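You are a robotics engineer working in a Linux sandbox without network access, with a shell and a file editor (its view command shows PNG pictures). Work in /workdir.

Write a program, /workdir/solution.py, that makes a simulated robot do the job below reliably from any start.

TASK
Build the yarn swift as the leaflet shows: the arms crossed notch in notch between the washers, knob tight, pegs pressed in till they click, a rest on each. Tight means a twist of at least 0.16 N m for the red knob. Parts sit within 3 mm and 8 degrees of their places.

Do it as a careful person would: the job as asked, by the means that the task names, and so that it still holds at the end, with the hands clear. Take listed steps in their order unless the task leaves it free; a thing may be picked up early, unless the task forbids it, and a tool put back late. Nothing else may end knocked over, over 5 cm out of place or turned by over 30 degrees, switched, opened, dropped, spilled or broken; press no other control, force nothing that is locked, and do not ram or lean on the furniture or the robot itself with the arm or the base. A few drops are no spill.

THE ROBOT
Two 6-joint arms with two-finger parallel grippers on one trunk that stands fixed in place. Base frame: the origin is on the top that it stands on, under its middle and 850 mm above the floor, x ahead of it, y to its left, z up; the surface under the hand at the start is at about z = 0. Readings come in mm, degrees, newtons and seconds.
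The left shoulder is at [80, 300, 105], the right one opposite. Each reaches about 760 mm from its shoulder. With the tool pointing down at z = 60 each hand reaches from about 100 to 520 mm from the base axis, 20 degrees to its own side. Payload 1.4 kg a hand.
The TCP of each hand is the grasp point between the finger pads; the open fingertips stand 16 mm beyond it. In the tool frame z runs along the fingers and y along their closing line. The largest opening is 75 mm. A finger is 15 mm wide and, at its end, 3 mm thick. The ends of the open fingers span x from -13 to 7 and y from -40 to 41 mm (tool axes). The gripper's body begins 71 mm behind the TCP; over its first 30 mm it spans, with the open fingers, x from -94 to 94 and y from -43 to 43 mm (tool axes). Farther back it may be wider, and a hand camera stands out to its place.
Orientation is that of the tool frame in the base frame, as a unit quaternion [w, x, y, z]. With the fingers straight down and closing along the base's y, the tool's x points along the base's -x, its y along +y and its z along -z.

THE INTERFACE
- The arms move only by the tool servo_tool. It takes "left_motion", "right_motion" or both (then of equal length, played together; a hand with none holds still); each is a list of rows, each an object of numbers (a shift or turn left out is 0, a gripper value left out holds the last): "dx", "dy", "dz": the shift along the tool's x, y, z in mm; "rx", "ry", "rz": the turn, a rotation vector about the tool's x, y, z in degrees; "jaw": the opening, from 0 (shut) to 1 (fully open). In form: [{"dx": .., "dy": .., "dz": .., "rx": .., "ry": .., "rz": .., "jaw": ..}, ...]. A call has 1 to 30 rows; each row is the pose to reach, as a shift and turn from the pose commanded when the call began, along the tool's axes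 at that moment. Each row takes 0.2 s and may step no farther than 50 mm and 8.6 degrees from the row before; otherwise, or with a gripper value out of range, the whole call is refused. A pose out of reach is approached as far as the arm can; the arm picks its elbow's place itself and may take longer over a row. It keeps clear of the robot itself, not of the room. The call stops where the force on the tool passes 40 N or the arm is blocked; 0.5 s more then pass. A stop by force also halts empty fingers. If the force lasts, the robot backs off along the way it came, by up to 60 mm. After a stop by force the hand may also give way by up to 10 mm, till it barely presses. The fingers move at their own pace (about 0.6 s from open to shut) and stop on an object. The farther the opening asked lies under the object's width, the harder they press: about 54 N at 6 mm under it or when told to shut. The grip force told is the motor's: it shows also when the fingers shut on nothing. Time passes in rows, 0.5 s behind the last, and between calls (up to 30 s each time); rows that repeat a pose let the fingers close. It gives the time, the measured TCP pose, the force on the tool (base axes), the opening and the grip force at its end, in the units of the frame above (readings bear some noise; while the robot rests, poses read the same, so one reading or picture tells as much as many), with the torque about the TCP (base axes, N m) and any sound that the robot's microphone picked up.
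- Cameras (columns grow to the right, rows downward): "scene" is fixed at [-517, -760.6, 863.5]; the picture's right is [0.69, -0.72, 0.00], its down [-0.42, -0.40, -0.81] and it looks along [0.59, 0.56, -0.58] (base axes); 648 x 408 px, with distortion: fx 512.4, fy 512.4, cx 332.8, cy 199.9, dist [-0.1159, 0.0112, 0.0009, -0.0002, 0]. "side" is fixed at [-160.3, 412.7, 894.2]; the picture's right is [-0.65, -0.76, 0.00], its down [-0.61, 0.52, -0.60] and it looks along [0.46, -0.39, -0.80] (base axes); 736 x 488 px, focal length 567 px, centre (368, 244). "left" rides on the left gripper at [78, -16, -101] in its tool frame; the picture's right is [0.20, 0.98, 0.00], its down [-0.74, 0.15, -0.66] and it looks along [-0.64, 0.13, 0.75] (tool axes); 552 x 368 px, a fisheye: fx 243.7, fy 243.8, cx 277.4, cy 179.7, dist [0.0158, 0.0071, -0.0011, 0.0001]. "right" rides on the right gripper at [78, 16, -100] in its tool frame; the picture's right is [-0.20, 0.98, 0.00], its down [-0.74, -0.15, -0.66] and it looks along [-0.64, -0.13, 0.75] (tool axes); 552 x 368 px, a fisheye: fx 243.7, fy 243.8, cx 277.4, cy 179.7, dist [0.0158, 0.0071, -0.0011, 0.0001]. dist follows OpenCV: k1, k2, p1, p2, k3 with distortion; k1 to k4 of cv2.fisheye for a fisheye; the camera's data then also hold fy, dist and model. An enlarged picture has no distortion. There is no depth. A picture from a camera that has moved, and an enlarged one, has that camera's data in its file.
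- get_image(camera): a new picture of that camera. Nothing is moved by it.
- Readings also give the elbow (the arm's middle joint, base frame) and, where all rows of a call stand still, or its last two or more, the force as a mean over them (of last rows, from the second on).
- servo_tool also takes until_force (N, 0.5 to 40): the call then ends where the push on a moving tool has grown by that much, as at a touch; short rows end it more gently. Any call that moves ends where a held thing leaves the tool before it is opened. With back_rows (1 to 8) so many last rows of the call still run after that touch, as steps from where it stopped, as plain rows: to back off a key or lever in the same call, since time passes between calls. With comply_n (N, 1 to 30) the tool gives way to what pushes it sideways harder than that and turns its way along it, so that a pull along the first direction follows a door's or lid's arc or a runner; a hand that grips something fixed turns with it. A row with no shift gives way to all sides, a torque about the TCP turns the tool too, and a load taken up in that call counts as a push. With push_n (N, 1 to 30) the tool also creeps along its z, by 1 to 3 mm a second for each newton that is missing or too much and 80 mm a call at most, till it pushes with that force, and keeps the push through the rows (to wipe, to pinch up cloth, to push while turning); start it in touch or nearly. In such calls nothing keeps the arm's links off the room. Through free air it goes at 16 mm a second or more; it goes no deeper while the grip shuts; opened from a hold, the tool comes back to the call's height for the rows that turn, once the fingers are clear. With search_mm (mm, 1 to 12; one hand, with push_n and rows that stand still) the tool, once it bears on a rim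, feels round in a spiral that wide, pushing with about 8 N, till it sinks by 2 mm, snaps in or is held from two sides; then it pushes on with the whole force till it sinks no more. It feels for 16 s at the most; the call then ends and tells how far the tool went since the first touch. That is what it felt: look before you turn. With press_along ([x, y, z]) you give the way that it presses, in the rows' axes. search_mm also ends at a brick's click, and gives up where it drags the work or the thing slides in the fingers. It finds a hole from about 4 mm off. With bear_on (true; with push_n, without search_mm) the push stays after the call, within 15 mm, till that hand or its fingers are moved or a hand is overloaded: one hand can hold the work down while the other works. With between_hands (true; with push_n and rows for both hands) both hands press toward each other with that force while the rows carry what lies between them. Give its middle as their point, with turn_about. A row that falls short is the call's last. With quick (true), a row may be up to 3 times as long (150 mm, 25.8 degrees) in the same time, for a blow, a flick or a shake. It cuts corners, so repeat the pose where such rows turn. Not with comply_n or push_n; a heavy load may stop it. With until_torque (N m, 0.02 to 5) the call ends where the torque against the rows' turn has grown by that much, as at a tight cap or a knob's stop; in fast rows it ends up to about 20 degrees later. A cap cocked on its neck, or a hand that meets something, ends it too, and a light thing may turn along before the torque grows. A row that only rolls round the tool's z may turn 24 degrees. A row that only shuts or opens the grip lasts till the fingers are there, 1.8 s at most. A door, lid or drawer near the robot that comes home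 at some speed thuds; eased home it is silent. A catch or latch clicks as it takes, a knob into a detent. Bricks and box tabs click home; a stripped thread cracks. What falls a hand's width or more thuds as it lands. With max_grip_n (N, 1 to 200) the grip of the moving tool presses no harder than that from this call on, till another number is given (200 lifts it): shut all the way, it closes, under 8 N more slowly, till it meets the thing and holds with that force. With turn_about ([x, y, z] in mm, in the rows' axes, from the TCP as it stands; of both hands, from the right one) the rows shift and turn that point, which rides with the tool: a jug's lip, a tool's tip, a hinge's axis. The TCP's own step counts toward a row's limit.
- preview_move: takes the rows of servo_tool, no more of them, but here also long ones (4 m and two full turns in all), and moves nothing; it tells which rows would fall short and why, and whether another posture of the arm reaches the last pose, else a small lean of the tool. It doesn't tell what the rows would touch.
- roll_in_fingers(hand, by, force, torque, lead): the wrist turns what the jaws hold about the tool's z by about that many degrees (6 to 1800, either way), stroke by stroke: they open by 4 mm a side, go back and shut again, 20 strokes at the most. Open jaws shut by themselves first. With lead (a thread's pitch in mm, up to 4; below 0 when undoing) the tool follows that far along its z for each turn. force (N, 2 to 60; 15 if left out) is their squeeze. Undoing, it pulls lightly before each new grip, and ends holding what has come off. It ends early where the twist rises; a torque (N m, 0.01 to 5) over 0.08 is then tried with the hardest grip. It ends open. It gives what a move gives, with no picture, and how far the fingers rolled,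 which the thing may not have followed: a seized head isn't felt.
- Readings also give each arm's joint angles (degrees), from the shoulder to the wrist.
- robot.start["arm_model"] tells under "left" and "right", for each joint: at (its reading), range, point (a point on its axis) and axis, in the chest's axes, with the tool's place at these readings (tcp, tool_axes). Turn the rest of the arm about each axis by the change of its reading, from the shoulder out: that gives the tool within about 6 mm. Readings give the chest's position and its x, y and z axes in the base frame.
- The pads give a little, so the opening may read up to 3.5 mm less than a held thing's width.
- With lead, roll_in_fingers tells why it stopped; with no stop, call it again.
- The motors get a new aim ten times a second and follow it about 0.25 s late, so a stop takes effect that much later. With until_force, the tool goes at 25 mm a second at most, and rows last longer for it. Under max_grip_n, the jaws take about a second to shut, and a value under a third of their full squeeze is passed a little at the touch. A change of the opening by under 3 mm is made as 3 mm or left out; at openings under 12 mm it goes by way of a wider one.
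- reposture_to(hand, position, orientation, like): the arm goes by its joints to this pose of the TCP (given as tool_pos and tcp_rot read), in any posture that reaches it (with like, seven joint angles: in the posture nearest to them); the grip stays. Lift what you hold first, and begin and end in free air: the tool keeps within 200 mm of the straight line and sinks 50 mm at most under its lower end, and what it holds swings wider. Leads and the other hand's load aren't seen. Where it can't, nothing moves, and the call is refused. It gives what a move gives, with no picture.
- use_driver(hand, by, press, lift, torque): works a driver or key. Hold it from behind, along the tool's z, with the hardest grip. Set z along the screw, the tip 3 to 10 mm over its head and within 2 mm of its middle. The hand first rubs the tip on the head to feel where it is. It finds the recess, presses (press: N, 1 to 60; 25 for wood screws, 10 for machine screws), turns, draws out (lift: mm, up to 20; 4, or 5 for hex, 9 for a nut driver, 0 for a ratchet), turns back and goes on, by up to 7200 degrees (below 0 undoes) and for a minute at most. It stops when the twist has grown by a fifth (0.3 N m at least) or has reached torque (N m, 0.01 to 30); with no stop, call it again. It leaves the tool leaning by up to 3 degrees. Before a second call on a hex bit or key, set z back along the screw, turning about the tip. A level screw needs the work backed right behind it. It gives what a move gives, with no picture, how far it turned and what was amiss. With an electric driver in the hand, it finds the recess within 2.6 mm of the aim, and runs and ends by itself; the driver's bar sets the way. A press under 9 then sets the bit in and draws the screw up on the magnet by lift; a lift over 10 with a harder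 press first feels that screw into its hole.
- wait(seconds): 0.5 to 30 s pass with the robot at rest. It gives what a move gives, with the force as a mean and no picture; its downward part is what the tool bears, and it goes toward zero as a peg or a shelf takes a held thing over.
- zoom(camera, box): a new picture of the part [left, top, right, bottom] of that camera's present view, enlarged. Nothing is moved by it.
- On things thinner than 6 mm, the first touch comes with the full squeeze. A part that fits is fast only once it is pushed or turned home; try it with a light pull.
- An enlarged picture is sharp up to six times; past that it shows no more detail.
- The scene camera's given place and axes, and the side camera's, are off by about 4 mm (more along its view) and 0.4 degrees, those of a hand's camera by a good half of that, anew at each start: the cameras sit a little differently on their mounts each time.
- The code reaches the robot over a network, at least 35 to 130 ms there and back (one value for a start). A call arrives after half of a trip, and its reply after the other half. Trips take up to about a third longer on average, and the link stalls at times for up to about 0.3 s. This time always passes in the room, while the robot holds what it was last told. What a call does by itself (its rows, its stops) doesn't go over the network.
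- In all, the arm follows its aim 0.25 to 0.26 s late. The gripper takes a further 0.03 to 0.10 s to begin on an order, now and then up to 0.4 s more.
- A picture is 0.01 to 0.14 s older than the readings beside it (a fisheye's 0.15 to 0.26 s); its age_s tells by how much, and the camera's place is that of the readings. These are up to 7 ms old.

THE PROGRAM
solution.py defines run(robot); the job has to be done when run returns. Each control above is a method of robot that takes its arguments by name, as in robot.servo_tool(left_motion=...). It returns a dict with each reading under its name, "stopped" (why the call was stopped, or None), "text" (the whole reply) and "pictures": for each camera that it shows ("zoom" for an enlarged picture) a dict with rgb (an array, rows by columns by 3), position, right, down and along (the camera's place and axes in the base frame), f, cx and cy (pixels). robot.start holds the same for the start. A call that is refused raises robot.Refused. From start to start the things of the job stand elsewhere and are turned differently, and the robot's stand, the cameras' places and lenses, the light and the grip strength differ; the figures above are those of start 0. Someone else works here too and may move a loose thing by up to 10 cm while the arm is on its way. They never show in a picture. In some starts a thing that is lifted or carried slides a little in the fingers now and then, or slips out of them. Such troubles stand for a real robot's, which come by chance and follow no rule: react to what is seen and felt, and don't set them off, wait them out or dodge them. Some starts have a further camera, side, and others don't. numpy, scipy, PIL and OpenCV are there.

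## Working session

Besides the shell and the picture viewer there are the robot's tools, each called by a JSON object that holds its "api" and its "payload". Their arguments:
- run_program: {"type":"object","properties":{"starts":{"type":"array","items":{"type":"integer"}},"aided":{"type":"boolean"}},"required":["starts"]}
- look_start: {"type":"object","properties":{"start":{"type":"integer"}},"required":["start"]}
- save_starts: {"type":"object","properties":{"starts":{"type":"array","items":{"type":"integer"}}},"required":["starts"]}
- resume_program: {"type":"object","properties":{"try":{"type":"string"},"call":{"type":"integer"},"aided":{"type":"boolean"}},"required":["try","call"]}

Start 0 reads:
t: 0.0
left_tool_pos: [397.6, 294.2, 117.6]
left_tcp_rot: [-0.002, -0.001, 1.0, -0.005]
left_force: [-1.1, 0.4, -0.4]
left_ft_torque: [0.01, 0.01, 0.01]
left_width: 75.0
left_grasp_force: 0.2
left_joint angles: [0.6, 24.8, 0.0, 76.0, 79.4, 89.4, 0.7]
left_elbow: [190.9, 299.0, 344.9]
right_tool_pos: [397.9, -294.2, 125.5]
right_tcp_rot: [-0.005, 0.001, 1.0, 0.006]
right_force: [-0.4, 0.6, -0.3]
right_ft_torque: [0.0, -0.05, 0.03]
right_width: 75.0
right_grasp_force: 0.1
right_joint angles: [0.5, 25.3, 0.0, 73.6, 81.7, 89.3, 0.7]
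right_elbow: [193.2, -299.0, 344.1]
chest position: [0.0, -0.2, 105.1]
chest axes: [[1.0, 0.0, 0.0], [0.0, 1.0, 0.0], [0.0, 0.0, 1.0]]
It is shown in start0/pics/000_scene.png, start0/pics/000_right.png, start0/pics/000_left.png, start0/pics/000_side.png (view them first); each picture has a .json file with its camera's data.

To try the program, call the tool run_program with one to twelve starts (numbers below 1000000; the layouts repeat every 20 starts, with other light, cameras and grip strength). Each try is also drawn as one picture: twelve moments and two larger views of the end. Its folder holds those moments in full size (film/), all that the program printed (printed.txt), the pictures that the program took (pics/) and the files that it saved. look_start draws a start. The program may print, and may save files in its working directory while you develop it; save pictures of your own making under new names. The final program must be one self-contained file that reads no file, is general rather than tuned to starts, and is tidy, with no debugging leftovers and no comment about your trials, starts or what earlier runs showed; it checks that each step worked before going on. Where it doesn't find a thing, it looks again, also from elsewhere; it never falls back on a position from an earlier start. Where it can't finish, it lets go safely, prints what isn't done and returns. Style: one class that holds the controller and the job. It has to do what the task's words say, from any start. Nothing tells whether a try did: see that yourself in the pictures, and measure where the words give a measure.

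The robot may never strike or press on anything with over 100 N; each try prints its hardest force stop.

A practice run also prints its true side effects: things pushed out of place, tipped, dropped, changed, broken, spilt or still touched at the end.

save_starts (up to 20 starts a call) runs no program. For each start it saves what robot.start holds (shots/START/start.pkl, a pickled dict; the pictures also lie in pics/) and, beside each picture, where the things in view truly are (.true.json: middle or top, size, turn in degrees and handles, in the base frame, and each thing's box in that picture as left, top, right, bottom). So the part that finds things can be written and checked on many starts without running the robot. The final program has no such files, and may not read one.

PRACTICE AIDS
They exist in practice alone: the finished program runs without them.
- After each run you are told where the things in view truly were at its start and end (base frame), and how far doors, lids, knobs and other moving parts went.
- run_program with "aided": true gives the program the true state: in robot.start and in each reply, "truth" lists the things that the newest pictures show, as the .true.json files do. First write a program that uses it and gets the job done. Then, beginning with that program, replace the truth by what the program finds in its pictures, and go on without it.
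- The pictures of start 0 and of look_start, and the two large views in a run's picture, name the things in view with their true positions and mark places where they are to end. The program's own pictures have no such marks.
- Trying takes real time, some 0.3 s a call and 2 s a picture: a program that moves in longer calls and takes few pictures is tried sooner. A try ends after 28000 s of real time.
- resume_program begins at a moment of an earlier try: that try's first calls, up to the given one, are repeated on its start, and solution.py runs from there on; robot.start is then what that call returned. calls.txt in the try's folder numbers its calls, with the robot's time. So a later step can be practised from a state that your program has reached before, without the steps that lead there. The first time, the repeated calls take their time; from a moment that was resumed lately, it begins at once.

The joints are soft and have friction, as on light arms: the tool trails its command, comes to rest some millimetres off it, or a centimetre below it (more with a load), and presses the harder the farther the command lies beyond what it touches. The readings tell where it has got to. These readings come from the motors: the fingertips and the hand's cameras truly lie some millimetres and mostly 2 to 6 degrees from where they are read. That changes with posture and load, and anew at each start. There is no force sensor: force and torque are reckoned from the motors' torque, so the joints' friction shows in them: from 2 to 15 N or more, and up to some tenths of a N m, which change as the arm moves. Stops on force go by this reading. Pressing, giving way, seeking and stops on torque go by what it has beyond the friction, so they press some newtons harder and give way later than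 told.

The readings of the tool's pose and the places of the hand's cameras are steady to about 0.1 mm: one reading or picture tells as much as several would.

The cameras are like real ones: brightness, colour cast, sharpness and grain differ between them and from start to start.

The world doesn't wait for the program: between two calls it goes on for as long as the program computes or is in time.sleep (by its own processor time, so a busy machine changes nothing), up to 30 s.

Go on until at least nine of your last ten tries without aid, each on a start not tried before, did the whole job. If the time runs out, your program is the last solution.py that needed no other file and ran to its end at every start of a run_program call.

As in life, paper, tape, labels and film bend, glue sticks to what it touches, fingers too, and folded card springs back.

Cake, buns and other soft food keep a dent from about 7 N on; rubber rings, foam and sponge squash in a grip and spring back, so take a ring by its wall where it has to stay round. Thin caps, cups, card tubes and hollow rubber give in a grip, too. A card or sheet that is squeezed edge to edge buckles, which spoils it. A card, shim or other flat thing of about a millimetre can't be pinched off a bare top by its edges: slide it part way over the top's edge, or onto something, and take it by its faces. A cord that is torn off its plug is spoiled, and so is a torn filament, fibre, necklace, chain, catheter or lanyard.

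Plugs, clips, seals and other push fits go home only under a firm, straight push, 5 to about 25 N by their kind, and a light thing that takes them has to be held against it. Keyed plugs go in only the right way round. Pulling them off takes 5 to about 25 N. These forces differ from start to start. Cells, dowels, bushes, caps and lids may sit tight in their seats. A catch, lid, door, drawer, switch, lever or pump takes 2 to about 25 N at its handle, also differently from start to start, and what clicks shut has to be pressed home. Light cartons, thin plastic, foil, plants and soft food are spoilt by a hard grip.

```bash
cd /workdir; ls -laR . | head -50; cat start0/pics/*.json; nproc; free -g; python3 -c "import cv2, scipy, numpy; print(cv2.__version__, scipy.__version__, numpy.__version__)"; pip list 2>/dev/null
```

```text
.:
total 16
drwxr-xr-x  4 agent agent 4096 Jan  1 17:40 .
drwxr-xr-x 22 root  root  4096 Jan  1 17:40 ..
drwxr-xr-x  2 agent agent 4096 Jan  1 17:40 pics
drwxr-xr-x  3 agent agent 4096 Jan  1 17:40 start0

./pics:
total 8
drwxr-xr-x 2 agent agent 4096 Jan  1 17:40 .
drwxr-xr-x 4 agent agent 4096 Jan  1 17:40 ..

./start0:
total 12
drwxr-xr-x 3 agent agent 4096 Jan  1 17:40 .
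drwxr-xr-x 4 agent agent 4096 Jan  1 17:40 ..
drwxr-xr-x 2 agent agent 4096 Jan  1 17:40 pics

./start0/pics:
total 1680
drwxr-xr-x 2 agent agent   4096 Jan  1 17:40 .
drwxr-xr-x 3 agent agent   4096 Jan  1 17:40 ..
-rw-r--r-- 1 agent agent    272 Jan  1  1970 000_left.json
-rw-r--r-- 1 agent agent 320868 Jan  1  1970 000_left.png
-rw-r--r-- 1 agent agent    272 Jan  1  1970 000_right.json
-rw-r--r-- 1 agent agent 286984 Jan  1  1970 000_right.png
-rw-r--r-- 1 agent agent    275 Jan  1  1970 000_scene.json
-rw-r--r-- 1 agent agent 436059 Jan  1  1970 000_scene.png
-rw-r--r-- 1 agent agent    197 Jan  1  1970 000_side.json
-rw-r--r-- 1 agent agent 640126 Jan  1  1970 000_side.png
{"position": [319.4, 279.1, 218.2], "right": [-0.2042, 0.9789, -0.0108], "down": [0.7396, 0.1615, 0.6534], "along": [0.6413, 0.1255, -0.7569], "f": 243.7, "cx": 277.4, "cy": 179.7, "fy": 243.8, "dist": [0.0158, 0.0071, -0.0011, 0.0001], "model": "fisheye", "age_s": 0.217}{"position": [320.1, -279.7, 227.3], "right": [0.2055, 0.9786, 0.0099], "down": [0.7435, -0.1627, 0.6486], "along": [0.6363, -0.126, -0.7611], "f": 243.7, "cx": 277.4, "cy": 179.7, "fy": 243.8, "dist": [0.0158, 0.0071, -0.0011, 0.0001], "model": "fisheye", "age_s": 0.178}{"position": [-517.0, -760.6, 863.5], "right": [0.6918, -0.7221, 0.0], "down": [-0.4194, -0.4018, -0.814], "along": [0.5878, 0.5632, -0.5808], "f": 512.4, "cx": 332.8, "cy": 199.9, "fy": 512.4, "dist": [-0.1159, 0.0112, 0.0009, -0.0002, 0], "model": "radial", "age_s": 0.025}{"position": [-160.3, 412.7, 894.2], "right": [-0.6481, -0.7616, 0.0], "down": [-0.6101, 0.5192, -0.5984], "along": [0.4557, -0.3878, -0.8012], "f": 567.1, "cx": 368.0, "cy": 244.0, "age_s": 0.041}2
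               total        used        free      shared  buff/cache   available
Mem:               3           0           3           0           0           3
Swap:              0           0           0
4.12.0 1.16.1 2.3.5
```

View /workdir/start0/pics/000_scene.png

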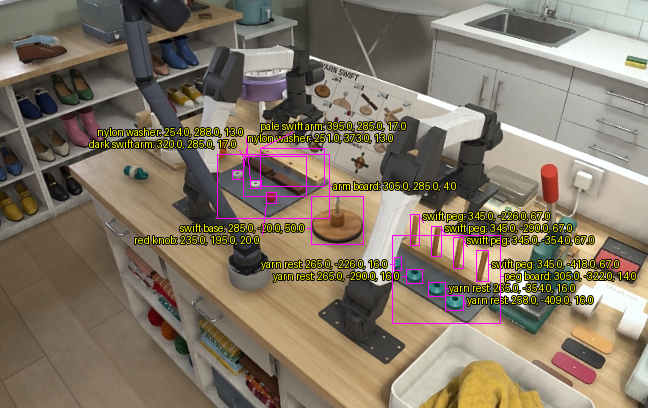

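View /workdir/start0/pics/000_side.png

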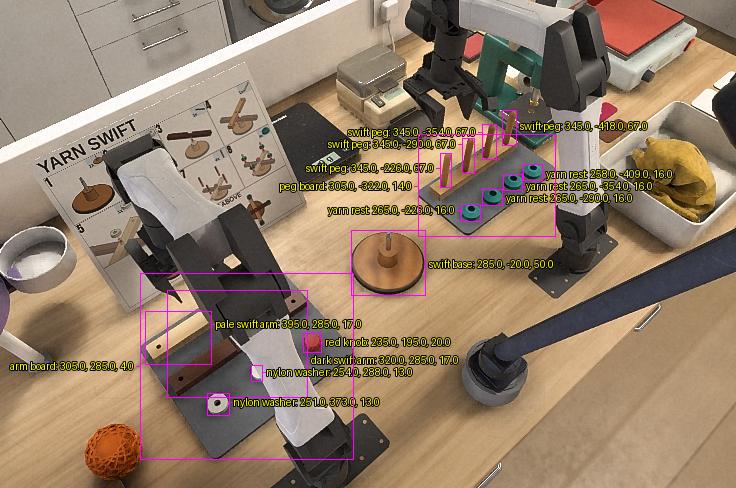

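View /workdir/start0/pics/000_left.png

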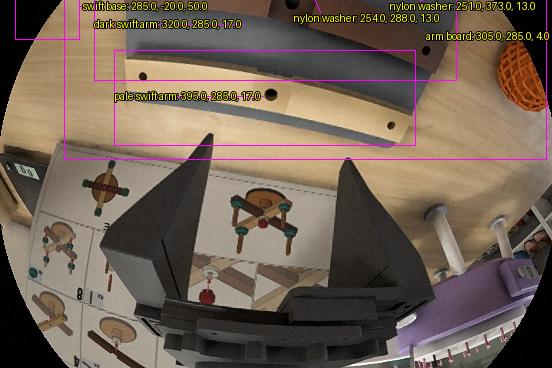

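View /workdir/start0/pics/000_right.png

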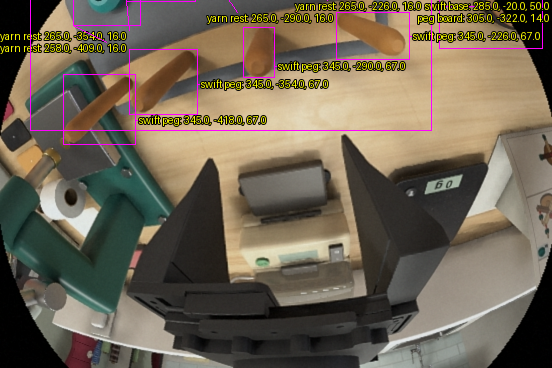

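{"api": "save_starts", "payload": {"starts": [0,1,2,3,4,5,6,7,8,9,10,11,12,13,14,15,16,17,18,19]}}

```text
shots/0: start.pkl, pics/000_scene.true.json, pics/000_right.true.json, pics/000_left.true.json, pics/000_side.true.json
shots/1: start.pkl, pics/000_scene.true.json, pics/000_right.true.json, pics/000_left.true.json, pics/000_side.true.json
shots/2: start.pkl, pics/000_scene.true.json, pics/000_right.true.json, pics/000_left.true.json, pics/000_side.true.json
shots/3: start.pkl, pics/000_scene.true.json, pics/000_right.true.json, pics/000_left.true.json, pics/000_side.true.json
shots/4: start.pkl, pics/000_scene.true.json, pics/000_right.true.json, pics/000_left.true.json, pics/000_side.true.json
shots/5: start.pkl, pics/000_scene.true.json, pics/000_right.true.json, pics/000_left.true.json, pics/000_side.true.json
shots/6: start.pkl, pics/000_scene.true.json, pics/000_right.true.json, pics/000_left.true.json, pics/000_side.true.json
shots/7: start.pkl, pics/000_scene.true.json, pics/000_right.true.json, pics/000_left.true.json, pics/000_side.true.json
shots/8: start.pkl, pics/000_scene.true.json, pics/000_right.true.json, pics/000_left.true.json, pics/000_side.true.json
shots/9: start.pkl, pics/000_scene.true.json, pics/000_right.true.json, pics/000_left.true.json, pics/000_side.true.json
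shots/10: start.pkl, pics/000_scene.true.json, pics/000_right.true.json, pics/000_left.true.json, pics/000_side.true.json
shots/11: start.pkl, pics/000_scene.true.json, pics/000_right.true.json, pics/000_left.true.json, pics/000_side.true.json
shots/12: start.pkl, pics/000_scene.true.json, pics/000_right.true.json, pics/000_left.true.json, pics/000_side.true.json
shots/13: start.pkl, pics/000_scene.true.json, pics/000_right.true.json, pics/000_left.true.json, pics/000_side.true.json
shots/14: start.pkl, pics/000_scene.true.json, pics/000_right.true.json, pics/000_left.true.json, pics/000_side.true.json
shots/15: start.pkl, pics/000_scene.true.json, pics/000_right.true.json, pics/000_left.true.json, pics/000_side.true.json
shots/16: start.pkl, pics/000_scene.true.json, pics/000_right.true.json, pics/000_left.true.json, pics/000_side.true.json
shots/17: start.pkl, pics/000_scene.true.json, pics/000_right.true.json, pics/000_left.true.json, pics/000_side.true.json
shots/18: start.pkl, pics/000_scene.true.json, pics/000_right.true.json, pics/000_left.true.json, pics/000_side.true.json
shots/19: start.pkl, pics/000_scene.true.json, pics/000_right.true.json, pics/000_left.true.json, pics/000_side.true.json
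```

```bash
cd /workdir; ls shots/0 shots/0/pics; cat shots/0/pics/000_scene.true.json; echo; python3 -c "
import pickle
s=pickle.load(open('shots/0/start.pkl','rb'))
for k,v in s.items():
    if k=='pictures':
        for c,p in v.items(): print(c,{a:(b.shape if a=='rgb' else b) for a,b in p.items()})
    else: print(k,repr(v))
"
```

```text
shots/0:
pics
start.pkl

shots/0/pics:
000_left.json
000_left.png
000_left.true.json
000_right.json
000_right.png
000_right.true.json
000_scene.json
000_scene.png
000_scene.true.json
000_side.json
000_side.png
000_side.true.json
{"time_s": 0.0, "things": [{"name": "swift base", "centre": [285.0, -20.0, 50.0], "size": [140.0, 140.0, 101.0], "yaw": 0.0, "tilt": 0, "foot_top_z": [0.0, 101.0], "box": [311, 196, 363, 244]}, {"name": "dark swift arm", "centre": [320.0, 285.0, 17.0], "size": [260.0, 30.0, 18.0], "yaw": -90.0, "tilt": 0, "foot_top_z": [8.0, 26.0], "box": [243, 156, 306, 196]}, {"name": "nylon washer", "centre": [251.0, 373.0, 13.0], "size": [32.0, 32.0, 9.0], "yaw": -90.0, "tilt": 0, "foot_top_z": [8.0, 17.0], "box": [232, 170, 243, 179]}, {"name": "yarn rest", "centre": [265.0, -226.0, 16.0], "size": [38.0, 38.0, 16.0], "yaw": -90.0, "tilt": 0, "foot_top_z": [8.0, 24.0], "box": [394, 257, 401, 270]}, {"name": "yarn rest", "centre": [265.0, -290.0, 16.0], "size": [38.0, 38.0, 16.0], "yaw": -90.0, "tilt": 0, "foot_top_z": [8.0, 24.0], "box": [406, 269, 422, 283]}, {"name": "pale swift arm", "centre": [395.0, 285.0, 17.0], "size": [260.0, 30.0, 18.0], "yaw": -90.0, "tilt": 0, "foot_top_z": [8.0, 26.0], "box": [260, 148, 324, 186]}, {"name": "nylon washer", "centre": [254.0, 288.0, 13.0], "size": [32.0, 32.0, 9.0], "yaw": -18.0, "tilt": 0, "foot_top_z": [8.0, 17.0], "box": [250, 180, 261, 188]}, {"name": "yarn rest", "centre":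 [265.0, -354.0, 16.0], "size": [38.0, 38.0, 16.0], "yaw": -90.0, "tilt": 0, "foot_top_z": [8.0, 24.0], "box": [428, 282, 445, 296]}, {"name": "yarn rest", "centre": [258.0, -409.0, 16.0], "size": [38.0, 38.0, 16.0], "yaw": -15.0, "tilt": 0, "foot_top_z": [8.0, 24.0], "box": [445, 295, 463, 310]}, {"name": "swift peg", "centre": [345.0, -226.0, 67.0], "size": [14.0, 14.0, 99.0], "yaw": -90.0, "tilt": 0, "foot_top_z": [17.0, 116.0], "box": [410, 214, 419, 245]}, {"name": "swift peg", "centre": [345.0, -290.0, 67.0], "size": [14.0, 14.0, 99.0], "yaw": -90.0, "tilt": 0, "foot_top_z": [17.0, 116.0], "box": [431, 226, 441, 256]}, {"name": "swift peg", "centre": [345.0, -354.0, 67.0], "size": [14.0, 14.0, 99.0], "yaw": -90.0, "tilt": 0, "foot_top_z": [17.0, 116.0], "box": [453, 237, 463, 268]}, {"name": "swift peg", "centre": [345.0, -418.0, 67.0], "size": [14.0, 14.0, 99.0], "yaw": -90.0, "tilt": 0, "foot_top_z": [17.0, 116.0], "box": [476, 250, 488, 281]}, {"name": "red knob", "centre": [235.0, 195.0, 20.0], "size": [30.0, 30.0, 23.0], "yaw": -90.0, "tilt": 0, "foot_top_z": [8.0, 31.0], "box": [266, 192, 276, 203]}, {"name": "peg board", "centre": [305.0, -322.0, 14.0], "size": [280.0, 150.0, 28.0], "yaw": -90.0, "tilt": 0, "foot_top_z": [0.0, 28.0], "box": [392, 235, 500, 323]}, {"name": "arm board", "centre": [305.0, 285.0, 4.0], "size": [280.0, 250.0, 8.0], "yaw": -90.0, "tilt": 0, "foot_top_z": [0.0, 8.0], "box": [217, 154, 329, 218]}]}
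stopped None
text 't: 0.0\nleft_tool_pos: [397.6, 294.2, 117.6]\nleft_tcp_rot: [-0.002, -0.001, 1.0, -0.005]\nleft_force: [-1.1, 0.4, -0.4]\nleft_ft_torque: [0.01, 0.01, 0.01]\nleft_width: 75.0\nleft_grasp_force: 0.2\nleft_joint angles: [0.6, 24.8, 0.0, 76.0, 79.4, 89.4, 0.7]\nleft_elbow: [190.9, 299.0, 344.9]\nright_tool_pos: [397.9, -294.2, 125.5]\nright_tcp_rot: [-0.005, 0.001, 1.0, 0.006]\nright_force: [-0.4, 0.6, -0.3]\nright_ft_torque: [0.0, -0.05, 0.03]\nright_width: 75.0\nright_grasp_force: 0.1\nright_joint angles: [0.5, 25.3, 0.0, 73.6, 81.7, 89.3, 0.7]\nright_elbow: [193.2, -299.0, 344.1]\nchest position: [0.0, -0.2, 105.1]\nchest axes: [[1.0, 0.0, 0.0], [0.0, 1.0, 0.0], [0.0, 0.0, 1.0]]'
t 0.0
left_tool_pos [397.6, 294.2, 117.6]
left_tcp_rot [-0.002, -0.001, 1.0, -0.005]
left_force [-1.1, 0.4, -0.4]
left_ft_torque [0.01, 0.01, 0.01]
left_width 75.0
left_grasp_force 0.2
left_joint angles [0.6, 24.8, 0.0, 76.0, 79.4, 89.4, 0.7]
left_elbow [190.9, 299.0, 344.9]
right_tool_pos [397.9, -294.2, 125.5]
right_tcp_rot [-0.005, 0.001, 1.0, 0.006]
right_force [-0.4, 0.6, -0.3]
right_ft_torque [0.0, -0.05, 0.03]
right_width 75.0
right_grasp_force 0.1
right_joint angles [0.5, 25.3, 0.0, 73.6, 81.7, 89.3, 0.7]
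right_elbow [193.2, -299.0, 344.1]
chest position [0.0, -0.2, 105.1]
chest axes [[1.0, 0.0, 0.0], [0.0, 1.0, 0.0], [0.0, 0.0, 1.0]]
scene {'position': array([-517. , -760.6,  863.5]), 'right': array([ 0.6918, -0.7221,  0.    ]), 'down': array([-0.4194, -0.4018, -0.814 ]), 'along': array([ 0.5878,  0.5632, -0.5808]), 'f': 512.4, 'cx': 332.8, 'cy': 199.9, 'fy': 512.4, 'dist': array([-0.1159,  0.0112,  0.0009, -0.0002,  0.    ]), 'model': 'radial', 'age_s': 0.025, 'rgb': (408, 648, 3)}
right {'position': array([ 320.1, -279.7,  227.3]), 'right': array([0.2055, 0.9786, 0.0099]), 'down': array([ 0.7435, -0.1627,  0.6486]), 'along': array([ 0.6363, -0.126 , -0.7611]), 'f': 243.7, 'cx': 277.4, 'cy': 179.7, 'fy': 243.8, 'dist': array([ 0.0158,  0.0071, -0.0011,  0.0001]), 'model': 'fisheye', 'age_s': 0.178, 'rgb': (368, 552, 3)}
left {'position': array([319.4, 279.1, 218.2]), 'right': array([-0.2042,  0.9789, -0.0108]), 'down': array([0.7396, 0.1615, 0.6534]), 'along': array([ 0.6413,  0.1255, -0.7569]), 'f': 243.7, 'cx': 277.4, 'cy': 179.7, 'fy': 243.8, 'dist': array([ 0.0158,  0.0071, -0.0011,  0.0001]), 'model': 'fisheye', 'age_s': 0.217, 'rgb': (368, 552, 3)}
side {'position': array([-160.3,  412.7,  894.2]), 'right': array([-0.6481, -0.7616,  0.    ]), 'down': array([-0.6101,  0.5192, -0.5984]), 'along': array([ 0.4557, -0.3878, -0.8012]), 'f': 567.1, 'cx': 368.0, 'cy': 244.0, 'age_s': 0.041, 'rgb': (488, 736, 3)}
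arm_model {'left': {'at': [0.58, 24.75, 0.0, 76.05, 79.37, 89.4, 0.68], 'range': [[-148.0, 173.0], [-88.0, 118.0], [0.0, 0.0], [2.0, 175.0], [-88.0, 88.0], [2.0, 178.0], [-118.0, 118.0]], 'point': [[60.0, 300.0, -40.9], [80.0, 299.8, 0.0], [80.0, 299.8, 0.0], [190.5, 298.7, 239.8], [442.4, 296.1, 252.8], [481.7, 295.7, 178.7], [442.1, 295.8, 143.5]], 'axis': [[0.0, 0.0, -1.0], [0.0101, 0.9999, 0.0], [0.0, 0.0, 0.0], [0.0101, 0.9999, 0.0], [0.0101, 0.9999, 0.0], [0.9999, -0.0101, -0.0031], [0.0032, 0.0104, 0.9999]], 'slides': [False, False, False, False, False, False, False], 'tcp': [397.7, 294.3, 12.6], 'tool_axes': [[-1.0, -0.0017, 0.0032], [-0.0017, 0.9999, -0.0104], [-0.0032, -0.0104, -0.9999]]}, 'right': {'at': [0.51, 25.29, 0.0, 73.58, 81.68, 89.25, 0.65], 'range': [[-148.0, 173.0], [-88.0, 118.0], [0.0, 0.0], [2.0, 175.0], [-88.0, 88.0], [2.0, 178.0], [-118.0, 118.0]], 'point': [[60.0, -300.0, -40.9], [80.0, -299.8, 0.0], [80.0, -299.8, 0.0], [192.8, -298.8, 238.7], [444.1, -296.5, 260.2], [482.9, -296.2, 185.8], [443.0, -296.1, 150.9]], 'axis': [[0.0, 0.0, 1.0], [-0.0089, 1.0, 0.0], [0.0, 0.0, 0.0], [-0.0089, 1.0, 0.0], [-0.0089, 1.0, 0.0], [-0.9999, -0.0089, 0.0097], [-0.0098, 0.013, -0.9999]], 'slides': [False, False, False, False, False, False, False], 'tcp': [397.8, -294.3, 20.4], 'tool_axes': [[-1.0, 0.0025, 0.0098], [0.0026, 0.9999, 0.013], [-0.0098, 0.013, -0.9999]]}}
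```

```bash
cd /workdir; python3 -c "
import json,glob,pickle
for i in range(20):
    d={}
    s=pickle.load(open(f'shots/{i}/start.pkl','rb'))
    print('==',i,list(s['pictures']), s['pictures']['scene']['position'], s['pictures'].get('side',{}).get('position'), s['left_tool_pos'], s['right_tool_pos'], s['chest position'] if 'chest position' in s else '')
    t=json.load(open(f'shots/{i}/pics/000_scene.true.json'))
    t=t if isinstance(t,list) else t.get('things',t)
    for o in t: print('   ',{k:v for k,v in o.items() if k!='box'})
" | head -120
```

```text
== 0 ['scene', 'right', 'left', 'side'] [-517.  -760.6  863.5] [-160.3  412.7  894.2] [397.6, 294.2, 117.6] [397.9, -294.2, 125.5] [0.0, -0.2, 105.1]
    {'name': 'swift base', 'centre': [285.0, -20.0, 50.0], 'size': [140.0, 140.0, 101.0], 'yaw': 0.0, 'tilt': 0, 'foot_top_z': [0.0, 101.0]}
    {'name': 'dark swift arm', 'centre': [320.0, 285.0, 17.0], 'size': [260.0, 30.0, 18.0], 'yaw': -90.0, 'tilt': 0, 'foot_top_z': [8.0, 26.0]}
    {'name': 'nylon washer', 'centre': [251.0, 373.0, 13.0], 'size': [32.0, 32.0, 9.0], 'yaw': -90.0, 'tilt': 0, 'foot_top_z': [8.0, 17.0]}
    {'name': 'yarn rest', 'centre': [265.0, -226.0, 16.0], 'size': [38.0, 38.0, 16.0], 'yaw': -90.0, 'tilt': 0, 'foot_top_z': [8.0, 24.0]}
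    {'name': 'yarn rest', 'centre': [265.0, -290.0, 16.0], 'size': [38.0, 38.0, 16.0], 'yaw': -90.0, 'tilt': 0, 'foot_top_z': [8.0, 24.0]}
    {'name': 'pale swift arm', 'centre': [395.0, 285.0, 17.0], 'size': [260.0, 30.0, 18.0], 'yaw': -90.0, 'tilt': 0, 'foot_top_z': [8.0, 26.0]}
    {'name': 'nylon washer', 'centre': [254.0, 288.0, 13.0], 'size': [32.0, 32.0, 9.0], 'yaw': -18.0, 'tilt': 0, 'foot_top_z': [8.0, 17.0]}
    {'name': 'yarn rest', 'centre': [265.0, -354.0, 16.0], 'size': [38.0, 38.0, 16.0], 'yaw': -90.0, 'tilt': 0, 'foot_top_z': [8.0, 24.0]}
    {'name': 'yarn rest', 'centre': [258.0, -409.0, 16.0], 'size': [38.0, 38.0, 16.0], 'yaw': -15.0, 'tilt': 0, 'foot_top_z': [8.0, 24.0]}
    {'name': 'swift peg', 'centre': [345.0, -226.0, 67.0], 'size': [14.0, 14.0, 99.0], 'yaw': -90.0, 'tilt': 0, 'foot_top_z': [17.0, 116.0]}
    {'name': 'swift peg', 'centre': [345.0, -290.0, 67.0], 'size': [14.0, 14.0, 99.0], 'yaw': -90.0, 'tilt': 0, 'foot_top_z': [17.0, 116.0]}
    {'name': 'swift peg', 'centre': [345.0, -354.0, 67.0], 'size': [14.0, 14.0, 99.0], 'yaw': -90.0, 'tilt': 0, 'foot_top_z': [17.0, 116.0]}
    {'name': 'swift peg', 'centre': [345.0, -418.0, 67.0], 'size': [14.0, 14.0, 99.0], 'yaw': -90.0, 'tilt': 0, 'foot_top_z': [17.0, 116.0]}
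    {'name': 'red knob', 'centre': [235.0, 195.0, 20.0], 'size': [30.0, 30.0, 23.0], 'yaw': -90.0, 'tilt': 0, 'foot_top_z': [8.0, 31.0]}
    {'name': 'peg board', 'centre': [305.0, -322.0, 14.0], 'size': [280.0, 150.0, 28.0], 'yaw': -90.0, 'tilt': 0, 'foot_top_z': [0.0, 28.0]}
    {'name': 'arm board', 'centre': [305.0, 285.0, 4.0], 'size': [280.0, 250.0, 8.0], 'yaw': -90.0, 'tilt': 0, 'foot_top_z': [0.0, 8.0]}
== 1 ['scene', 'right', 'left', 'side'] [-177.7 -662.7  700.1] [ 82.6 677.9 788.1] [397.9, 293.9, 116.7] [398.4, -294.3, 125.0] [-0.2, 0.0, 104.9]
    {'name': 'swift base', 'centre': [285.0, -20.0, 50.0], 'size': [140.0, 140.0, 101.0], 'yaw': 0.0, 'tilt': 0, 'foot_top_z': [0.0, 101.0]}
    {'name': 'dark swift arm', 'centre': [320.0, 285.0, 17.0], 'size': [260.0, 30.0, 18.0], 'yaw': -90.0, 'tilt': 0, 'foot_top_z': [8.0, 26.0]}
    {'name': 'nylon washer', 'centre': [235.0, 375.0, 13.0], 'size': [32.0, 32.0, 9.0], 'yaw': -90.0, 'tilt': 0, 'foot_top_z': [8.0, 17.0]}
    {'name': 'yarn rest', 'centre': [265.0, -226.0, 16.0], 'size': [38.0, 38.0, 16.0], 'yaw': -90.0, 'tilt': 0, 'foot_top_z': [8.0, 24.0]}
    {'name': 'yarn rest', 'centre': [265.0, -290.0, 16.0], 'size': [38.0, 38.0, 16.0], 'yaw': -90.0, 'tilt': 0, 'foot_top_z': [8.0, 24.0]}
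    {'name': 'pale swift arm', 'centre': [395.0, 285.0, 17.0], 'size': [260.0, 30.0, 18.0], 'yaw': -90.0, 'tilt': 0, 'foot_top_z': [8.0, 26.0]}
    {'name': 'nylon washer', 'centre': [223.0, 273.0, 13.0], 'size': [32.0, 32.0, 9.0], 'yaw': -109.0, 'tilt': 0, 'foot_top_z': [8.0, 17.0]}
    {'name': 'yarn rest', 'centre': [265.0, -354.0, 16.0], 'size': [38.0, 38.0, 16.0], 'yaw': -90.0, 'tilt': 0, 'foot_top_z': [8.0, 24.0]}
    {'name': 'yarn rest', 'centre': [265.0, -418.0, 16.0], 'size': [38.0, 38.0, 16.0], 'yaw': -90.0, 'tilt': 0, 'foot_top_z': [8.0, 24.0]}
    {'name': 'swift peg', 'centre': [345.0, -226.0, 67.0], 'size': [14.0, 14.0, 99.0], 'yaw': -90.0, 'tilt': 0, 'foot_top_z': [17.0, 116.0]}
    {'name': 'swift peg', 'centre': [345.0, -290.0, 67.0], 'size': [14.0, 14.0, 99.0], 'yaw': -90.0, 'tilt': 0, 'foot_top_z': [17.0, 116.0]}
    {'name': 'swift peg', 'centre': [345.0, -354.0, 67.0], 'size': [14.0, 14.0, 99.0], 'yaw': -90.0, 'tilt': 0, 'foot_top_z': [17.0, 116.0]}
    {'name': 'swift peg', 'centre': [345.0, -418.0, 67.0], 'size': [14.0, 14.0, 99.0], 'yaw': -90.0, 'tilt': 0, 'foot_top_z': [17.0, 116.0]}
    {'name': 'red knob', 'centre': [235.0, 195.0, 20.0], 'size': [30.0, 30.0, 23.0], 'yaw': -90.0, 'tilt': 0, 'foot_top_z': [8.0, 31.0]}
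    {'name': 'peg board', 'centre': [305.0, -322.0, 14.0], 'size': [280.0, 150.0, 28.0], 'yaw': -90.0, 'tilt': 0, 'foot_top_z': [0.0, 28.0]}
    {'name': 'arm board', 'centre': [305.0, 285.0, 4.0], 'size': [280.0, 250.0, 8.0], 'yaw': -90.0, 'tilt': 0, 'foot_top_z': [0.0, 8.0]}
== 2 ['scene', 'right', 'left', 'side'] [-278.9 -874.5  956.8] [ -61.4  351.1 1367.4] [398.4, 294.1, 117.4] [397.9, -294.5, 124.8] [-0.0, 0.1, 105.0]
    {'name': 'swift base', 'centre': [285.0, -20.0, 50.0], 'size': [140.0, 140.0, 101.0], 'yaw': 0.0, 'tilt': 0, 'foot_top_z': [0.0, 101.0]}
    {'name': 'dark swift arm', 'centre': [305.0, 289.0, 17.0], 'size': [260.0, 30.0, 18.0], 'yaw': -90.0, 'tilt': 0, 'foot_top_z': [8.0, 26.0]}
    {'name': 'nylon washer', 'centre': [235.0, 375.0, 13.0], 'size': [32.0, 32.0, 9.0], 'yaw': -90.0, 'tilt': 0, 'foot_top_z': [8.0, 17.0]}
    {'name': 'yarn rest', 'centre': [265.0, -226.0, 16.0], 'size': [38.0, 38.0, 16.0], 'yaw': -90.0, 'tilt': 0, 'foot_top_z': [8.0, 24.0]}
    {'name': 'yarn rest', 'centre': [265.0, -290.0, 16.0], 'size': [38.0, 38.0, 16.0], 'yaw': -90.0, 'tilt': 0, 'foot_top_z': [8.0, 24.0]}
    {'name': 'pale swift arm', 'centre': [395.0, 285.0, 17.0], 'size': [260.0, 30.0, 18.0], 'yaw': -90.0, 'tilt': 0, 'foot_top_z': [8.0, 26.0]}
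    {'name': 'nylon washer', 'centre': [247.0, 277.0, 13.0], 'size': [32.0, 32.0, 9.0], 'yaw': 148.0, 'tilt': 0, 'foot_top_z': [8.0, 17.0]}
    {'name': 'yarn rest', 'centre': [265.0, -354.0, 16.0], 'size': [38.0, 38.0, 16.0], 'yaw': -90.0, 'tilt': 0, 'foot_top_z': [8.0, 24.0]}
    {'name': 'yarn rest', 'centre': [275.0, -418.0, 16.0], 'size': [38.0, 38.0, 16.0], 'yaw': -94.0, 'tilt': 0, 'foot_top_z': [8.0, 24.0]}
    {'name': 'swift peg', 'centre': [345.0, -226.0, 67.0], 'size': [14.0, 14.0, 99.0], 'yaw': -90.0, 'tilt': 0, 'foot_top_z': [17.0, 116.0]}
    {'name': 'swift peg', 'centre': [345.0, -290.0, 67.0], 'size': [14.0, 14.0, 99.0], 'yaw': -90.0, 'tilt': 0, 'foot_top_z': [17.0, 116.0]}
    {'name': 'swift peg', 'centre': [345.0, -354.0, 67.0], 'size': [14.0, 14.0, 99.0], 'yaw': -90.0, 'tilt': 0, 'foot_top_z': [17.0, 116.0]}
    {'name': 'swift peg', 'centre': [345.0, -418.0, 67.0], 'size': [14.0, 14.0, 99.0], 'yaw': -90.0, 'tilt': 0, 'foot_top_z': [17.0, 116.0]}
    {'name': 'red knob', 'centre': [235.0, 195.0, 20.0], 'size': [30.0, 30.0, 23.0], 'yaw': -90.0, 'tilt': 0, 'foot_top_z': [8.0, 31.0]}
    {'name': 'peg board', 'centre': [305.0, -322.0, 14.0], 'size': [280.0, 150.0, 28.0], 'yaw': -90.0, 'tilt': 0, 'foot_top_z': [0.0, 28.0]}
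    {'name': 'arm board', 'centre': [305.0, 285.0, 4.0], 'size': [280.0, 250.0, 8.0], 'yaw': -90.0, 'tilt': 0, 'foot_top_z': [0.0, 8.0]}
== 3 ['scene', 'right', 'left', 'side'] [-286.   539.  1209.1] [-42.7 717.9 680.5] [397.8, 293.5, 116.3] [397.6, -294.7, 124.8] [0.0, 0.0, 104.9]
    {'name': 'swift base', 'centre': [280.0, -25.0, 50.0], 'size': [140.0, 140.0, 101.0], 'yaw': -2.0, 'tilt': 0, 'foot_top_z': [0.0, 101.0]}
    {'name': 'dark swift arm', 'centre': [320.0, 285.0, 17.0], 'size': [260.0, 30.0, 18.0], 'yaw': -90.0, 'tilt': 0, 'foot_top_z': [8.0, 26.0]}
    {'name': 'nylon washer', 'centre': [235.0, 360.0, 13.0], 'size': [32.0, 32.0, 9.0], 'yaw': 119.0, 'tilt': 0, 'foot_top_z': [8.0, 17.0]}
    {'name': 'yarn rest', 'centre': [268.0, -224.0, 16.0], 'size': [38.0, 38.0, 16.0], 'yaw': -93.0, 'tilt': 0, 'foot_top_z': [8.0, 24.0]}
    {'name': 'yarn rest', 'centre': [264.0, -288.0, 16.0], 'size': [38.0, 38.0, 16.0], 'yaw': -93.0, 'tilt': 0, 'foot_top_z': [8.0, 24.0]}
    {'name': 'pale swift arm', 'centre': [395.0, 285.0, 17.0], 'size': [260.0, 30.0, 18.0], 'yaw': -90.0, 'tilt': 0, 'foot_top_z': [8.0, 26.0]}
    {'name': 'nylon washer', 'centre': [235.0, 285.0, 13.0], 'size': [32.0, 32.0, 9.0], 'yaw': -90.0, 'tilt': 0, 'foot_top_z': [8.0, 17.0]}
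    {'name': 'yarn rest', 'centre': [261.0, -352.0, 16.0], 'size': [38.0, 38.0, 16.0], 'yaw': -93.0, 'tilt': 0, 'foot_top_z': [8.0, 24.0]}
    {'name': 'yarn rest', 'centre': [257.0, -416.0, 16.0], 'size': [38.0, 38.0, 16.0], 'yaw': -93.0, 'tilt': 0, 'foot_top_z': [8.0, 24.0]}
    {'name': 'swift peg', 'centre': [348.0, -229.0, 67.0], 'size': [14.0, 14.0, 99.0], 'yaw': -93.0, 'tilt': 0, 'foot_top_z': [17.0, 116.0]}
    {'name': 'swift peg', 'centre': [344.0, -293.0, 67.0], 'size': [14.0, 14.0, 99.0], 'yaw': -93.0, 'tilt': 0, 'foot_top_z': [17.0, 116.0]}
    {'name': 'swift peg', 'centre': [340.0, -357.0, 67.0], 'size': [14.0, 14.0, 99.0], 'yaw': -93.0, 'tilt': 0, 'foot_top_z': [17.0, 116.0]}
    {'name': 'swift peg', 'centre': [337.0, -421.0, 67.0], 'size': [14.0, 14.0, 99.0], 'yaw': -93.0, 'tilt': 0, 'foot_top_z': [17.0, 116.0]}
    {'name': 'red knob', 'centre': [235.0, 195.0, 20.0], 'size': [30.0, 30.0, 23.0], 'yaw': -90.0, 'tilt': 0, 'foot_top_z': [8.0, 31.0]}
    {'name': 'peg board', 'centre': [302.0, -323.0, 14.0], 'size': [280.0, 150.0, 28.0], 'yaw': -93.0, 'tilt': 0, 'foot_top_z': [0.0, 28.0]}
    {'name': 'arm board', 'centre': [305.0, 285.0, 4.0], 'size': [280.0, 250.0, 8.0], 'yaw': -90.0, 'tilt': 0, 'foot_top_z': [0.0, 8.0]}
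== 4 ['scene', 'right', 'left', 'side'] [-474.6 -820.   863.6] [-379.5 1265.8 1075.7] [397.8, 294.1, 118.2] [398.2, -294.6, 125.1] [0.1, 0.1, 105.1]
    {'name': 'swift base', 'centre': [274.0, -35.0, 50.0], 'size': [140.0, 140.0, 101.0], 'yaw': 8.0, 'tilt': 0, 'foot_top_z': [0.0, 101.0]}
    {'name': 'dark swift arm', 'centre': [320.0, 285.0, 17.0], 'size': [260.0, 30.0, 18.0], 'yaw': -90.0, 'tilt': 0, 'foot_top_z': [8.0, 26.0]}
    {'name': 'nylon washer', 'centre': [235.0, 375.0, 13.0], 'size': [32.0, 32.0, 9.0], 'yaw': -90.0, 'tilt': 0, 'foot_top_z': [8.0, 17.0]}
    {'name': 'yarn rest', 'centre': [247.0, -214.0, 16.0], 'size': [38.0, 38.0, 16.0], 'yaw': 102.0, 'tilt': 0, 'foot_top_z': [8.0, 24.0]}
    {'name': 'yarn rest', 'centre': [247.0, -292.0, 16.0], 'size': [38.0, 38.0, 16.0], 'yaw': -21.0, 'tilt': 0, 'foot_top_z': [8.0, 24.0]}
    {'name': 'pale swift arm', 'centre': [395.0, 285.0, 17.0], 'size': [260.0, 30.0, 18.0], 'yaw': -90.0, 'tilt': 0, 'foot_top_z': [8.0, 26.0]}
    {'name': 'nylon washer', 'centre': [235.0, 285.0, 13.0], 'size': [32.0, 32.0, 9.0], 'yaw': -90.0, 'tilt': 0, 'foot_top_z': [8.0, 17.0]}
    {'name': 'yarn rest', 'centre': [265.0, -354.0, 16.0], 'size': [38.0, 38.0, 16.0], 'yaw': -90.0, 'tilt': 0, 'foot_top_z': [8.0, 24.0]}
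    {'name': 'yarn rest', 'centre': [265.0, -418.0, 16.0], 'size': [38.0, 38.0, 16.0], 'yaw': -90.0, 'tilt': 0, 'foot_top_z': [8.0, 24.0]}
    {'name': 'swift peg', 'centre': [345.0, -226.0, 67.0], 'size': [14.0, 14.0, 99.0], 'yaw': -90.0, 'tilt': 0, 'foot_top_z': [17.0, 116.0]}
    {'name': 'swift peg', 'centre': [345.0, -290.0, 67.0], 'size': [14.0, 14.0, 99.0], 'yaw': -90.0, 'tilt': 0, 'foot_top_z': [17.0, 116.0]}
    {'name': 'swift peg', 'centre': [345.0, -354.0, 67.0], 'size': [14.0, 14.0, 99.0], 'yaw': -90.0, 'tilt': 0, 'foot_top_z': [17.0, 116.0]}
    {'name': 'swift peg', 'centre': [345.0, -418.0, 67.0], 'size': [14.0, 14.0, 99.0], 'yaw': -90.0, 'tilt': 0, 'foot_top_z': [17.0, 116.0]}
    {'name': 'red knob', 'centre': [218.0, 197.0, 20.0], 'size': [30.0, 30.0, 23.0], 'yaw': -171.0, 'tilt': 0, 'foot_top_z': [8.0, 31.0]}
    {'name': 'peg board', 'centre': [305.0, -322.0, 14.0], 'size': [280.0, 150.0, 28.0], 'yaw': -90.0, 'tilt': 0, 'foot_top_z': [0.0, 28.0]}
    {'name': 'arm board', 'centre': [305.0, 285.0, 4.0], 'size': [280.0, 250.0, 8.0], 'yaw': -90.0, 'tilt': 0, 'foot_top_z': [0.0, 8.0]}
== 5 ['scene', 'right', 'left', 'side'] [-137.1  659.  1209.6] [-328.2 -743.7 1086.1] [398.3, 294.4, 110.0] [399.0, -294.4, 124.8] [-0.1, -0.3, 105.1]
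    {'name': 'swift base', 'centre': [285.0, -20.0, 50.0], 'size': [140.0, 140.0, 101.0], 'yaw': 0.0, 'tilt': 0, 'foot_top_z': [0.0, 101.0]}
    {'name': 'dark swift arm', 'centre': [321.0, 285.0, 17.0], 'size': [260.0, 30.0, 18.0], 'yaw': -89.0, 'tilt': 0, 'foot_top_z': [8.0, 26.0]}
    {'name': 'nylon washer', 'centre': [225.0, 352.0, 13.0], 'size': [32.0, 32.0, 9.0], 'yaw': 27.0, 'tilt': 0, 'foot_top_z': [8.0, 17.0]}
    {'name': 'yarn rest', 'centre': [284.0, -227.0, 16.0], 'size': [38.0, 38.0, 16.0], 'yaw': -5.0, 'tilt': 0, 'foot_top_z': [8.0, 24.0]}
    {'name': 'yarn rest', 'centre': [265.0, -290.0, 16.0], 'size': [38.0, 38.0, 16.0], 'yaw': -90.0, 'tilt': 0, 'foot_top_z': [8.0, 24.0]}
    {'name': 'pale swift arm', 'centre': [396.0, 286.0, 17.0], 'size': [260.0, 30.0, 18.0], 'yaw': -89.0, 'tilt': 0, 'foot_top_z': [8.0, 26.0]}
    {'name': 'nylon washer', 'centre': [236.0, 284.0, 13.0], 'size': [32.0, 32.0, 9.0], 'yaw': -89.0, 'tilt': 0, 'foot_top_z': [8.0, 17.0]}
    {'name': 'yarn rest', 'centre': [265.0, -354.0, 16.0], 'size': [38.0, 38.0, 16.0], 'yaw': -90.0, 'tilt': 0, 'foot_top_z': [8.0, 24.0]}
    {'name': 'yarn rest', 'centre': [280.0, -434.0, 16.0], 'size': [38.0, 38.0, 16.0], 'yaw': -134.0, 'tilt': 0, 'foot_top_z': [8.0, 24.0]}
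    {'name': 'swift peg', 'centre': [345.0, -226.0, 67.0], 'size': [14.0, 14.0, 99.0], 'yaw': -90.0, 'tilt': 0, 'foot_top_z': [17.0, 116.0]}
    {'name': 'swift peg', 'centre': [345.0, -290.0, 67.0], 'size': [14.0, 14.0, 99.0], 'yaw': -90.0, 'tilt': 0, 'foot_top_z': [17.0, 116.0]}
    {'name': 'swift peg', 'centre': [345.0, -354.0, 67.0], 'size': [14.0, 14.0, 99.0], 'yaw': -90.0, 'tilt': 0, 'foot_top_z': [17.0, 116.0]}
    {'name': 'swift peg', 'centre': [345.0, -418.0, 67.0], 'size': [14.0, 14.0, 99.0], 'yaw': -90.0, 'tilt': 0, 'foot_top_z': [17.0, 116.0]}
    {'name': 'red knob', 'centre': [237.0, 194.0, 20.0], 'size': [30.0, 30.0, 23.0], 'yaw': -89.0, 'tilt': 0, 'foot_top_z': [8.0, 31.0]}
    {'name': 'arm board', 'centre': [306.0, 285.0, 4.0], 'size': [280.0, 250.0, 8.0], 'yaw': -89.0, 'tilt': 0, 'foot_top_z': [0.0, 8.0]}
    {'name': 'peg board', 'centre': [305.0, -322.0, 14.0], 'size': [280.0, 150.0, 28.0], 'yaw': -90.0, 'tilt': 0, 'foot_top_z': [0.0, 28.0]}
== 6 ['scene', 'right', 'left', 'side'] [-123.5 -766.4 1131.8] [-266.   563.2 1201.9] [396.9, 294.0, 117.1] [398.3, -294.5, 124.6] [-0.0, 0.1, 105.1]
    {'name': 'swift base', 'centre': [285.0, -20.0, 50.0], 'size': [140.0, 140.0, 101.0], 'yaw': 0.0, 'tilt': 0, 'foot_top_z': [0.0, 101.0]}
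    {'name': 'dark swift arm', 'centre': [321.0, 300.0, 17.0], 'size': [260.0, 30.0, 18.0], 'yaw': -93.0, 'tilt': 0, 'foot_top_z': [8.0, 26.0]}
    {'name': 'nylon washer', 'centre': [229.0, 340.0, 13.0], 'size': [32.0, 32.0, 9.0], 'yaw': 113.0, 'tilt': 0, 'foot_top_z': [8.0, 17.0]}
    {'name': 'yarn rest', 'centre': [265.0, -226.0, 16.0], 'size': [38.0, 38.0, 16.0], 'yaw': -90.0, 'tilt': 0, 'foot_top_z': [8.0, 24.0]}
    {'name': 'yarn rest', 'centre': [281.0, -296.0, 16.0], 'size': [38.0, 38.0, 16.0], 'yaw': -177.0, 'tilt': 0, 'foot_top_z': [8.0, 24.0]}
    {'name': 'pale swift arm', 'centre': [395.0, 285.0, 17.0], 'size': [260.0, 30.0, 18.0], 'yaw': -90.0, 'tilt': 0, 'foot_top_z': [8.0, 26.0]}
    {'name': 'nylon washer', 'centre': [235.0, 285.0, 13.0], 'size': [32.0, 32.0, 9.0], 'yaw': -90.0, 'tilt': 0, 'foot_top_z': [8.0, 17.0]}
    {'name': 'yarn rest', 'centre': [265.0, -354.0, 16.0], 'size': [38.0, 38.0, 16.0], 'yaw': -90.0, 'tilt': 0, 'foot_top_z': [8.0, 24.0]}
    {'name': 'yarn rest', 'centre': [265.0, -418.0, 16.0], 'size': [38.0, 38.0, 16.0], 'yaw': -90.0, 'tilt': 0, 'foot_top_z': [8.0, 24.0]}
    {'name': 'swift peg', 'centre': [345.0, -226.0, 67.0], 'size': [14.0, 14.0, 99.0], 'yaw': -90.0, 'tilt': 0, 'foot_top_z': [17.0, 116.0]}
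    {'name': 'swift peg', 'centre': [345.0, -290.0, 67.0], 'size': [14.0, 14.0, 99.0], 'yaw': -90.0, 'tilt': 0, 'foot_top_z': [17.0, 116.0]}
    {'name': 'swift peg', 'centre': [345.0, -354.0, 67.0], 'size': [14.0, 14.0, 99.0], 'yaw': -90.0, 'tilt': 0, 'foot_top_z': [17.0, 116.0]}
    {'name': 'swift peg', 'centre': [345.0, -418.0, 67.0], 'size': [14.0, 14.0, 99.0], 'yaw': -90.0, 'tilt': 0, 'foot_top_z': [17.0, 116.0]}
    {'name': 'red knob', 'centre': [235.0, 195.0, 20.0], 'size': [30.0, 30.0, 23.0], 'yaw': -90.0, 'tilt': 0, 'foot_top_z': [8.0, 31.0]}
    {'name': 'peg board', 'centre': [305.0, -322.0, 14.0], 'size': [280.0, 150.0, 28.0], 'yaw': -90.0, 'tilt': 0, 'foot_top_z': [0.0, 28.0]}
    {'name': 'arm board', 'centre': [305.0, 285.0, 4.0], 'size': [280.0, 250.0, 8.0], 'yaw': -90.0, 'tilt': 0, 'foot_top_z': [0.0, 8.0]}
== 7 ['scene', 'right', 'left', 'side'] [-257.8  570.6 1205.9] [-148.7 -784.7 1122.5] [397.4, 293.4, 118.1] [397.7, -295.1, 125.4] [-0.2, 0.1, 105.2]Traceback (most recent call last):
  File "<string>", line 9, in <module>
    for o in t: print('   ',{k:v for k,v in o.items() if k!='box'})
                ~~~~~^^^^^^^^^^^^^^^^^^^^^^^^^^^^^^^^^^^^^^^^^^^^^^
BrokenPipeError: [Errno 32] Broken pipe
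```

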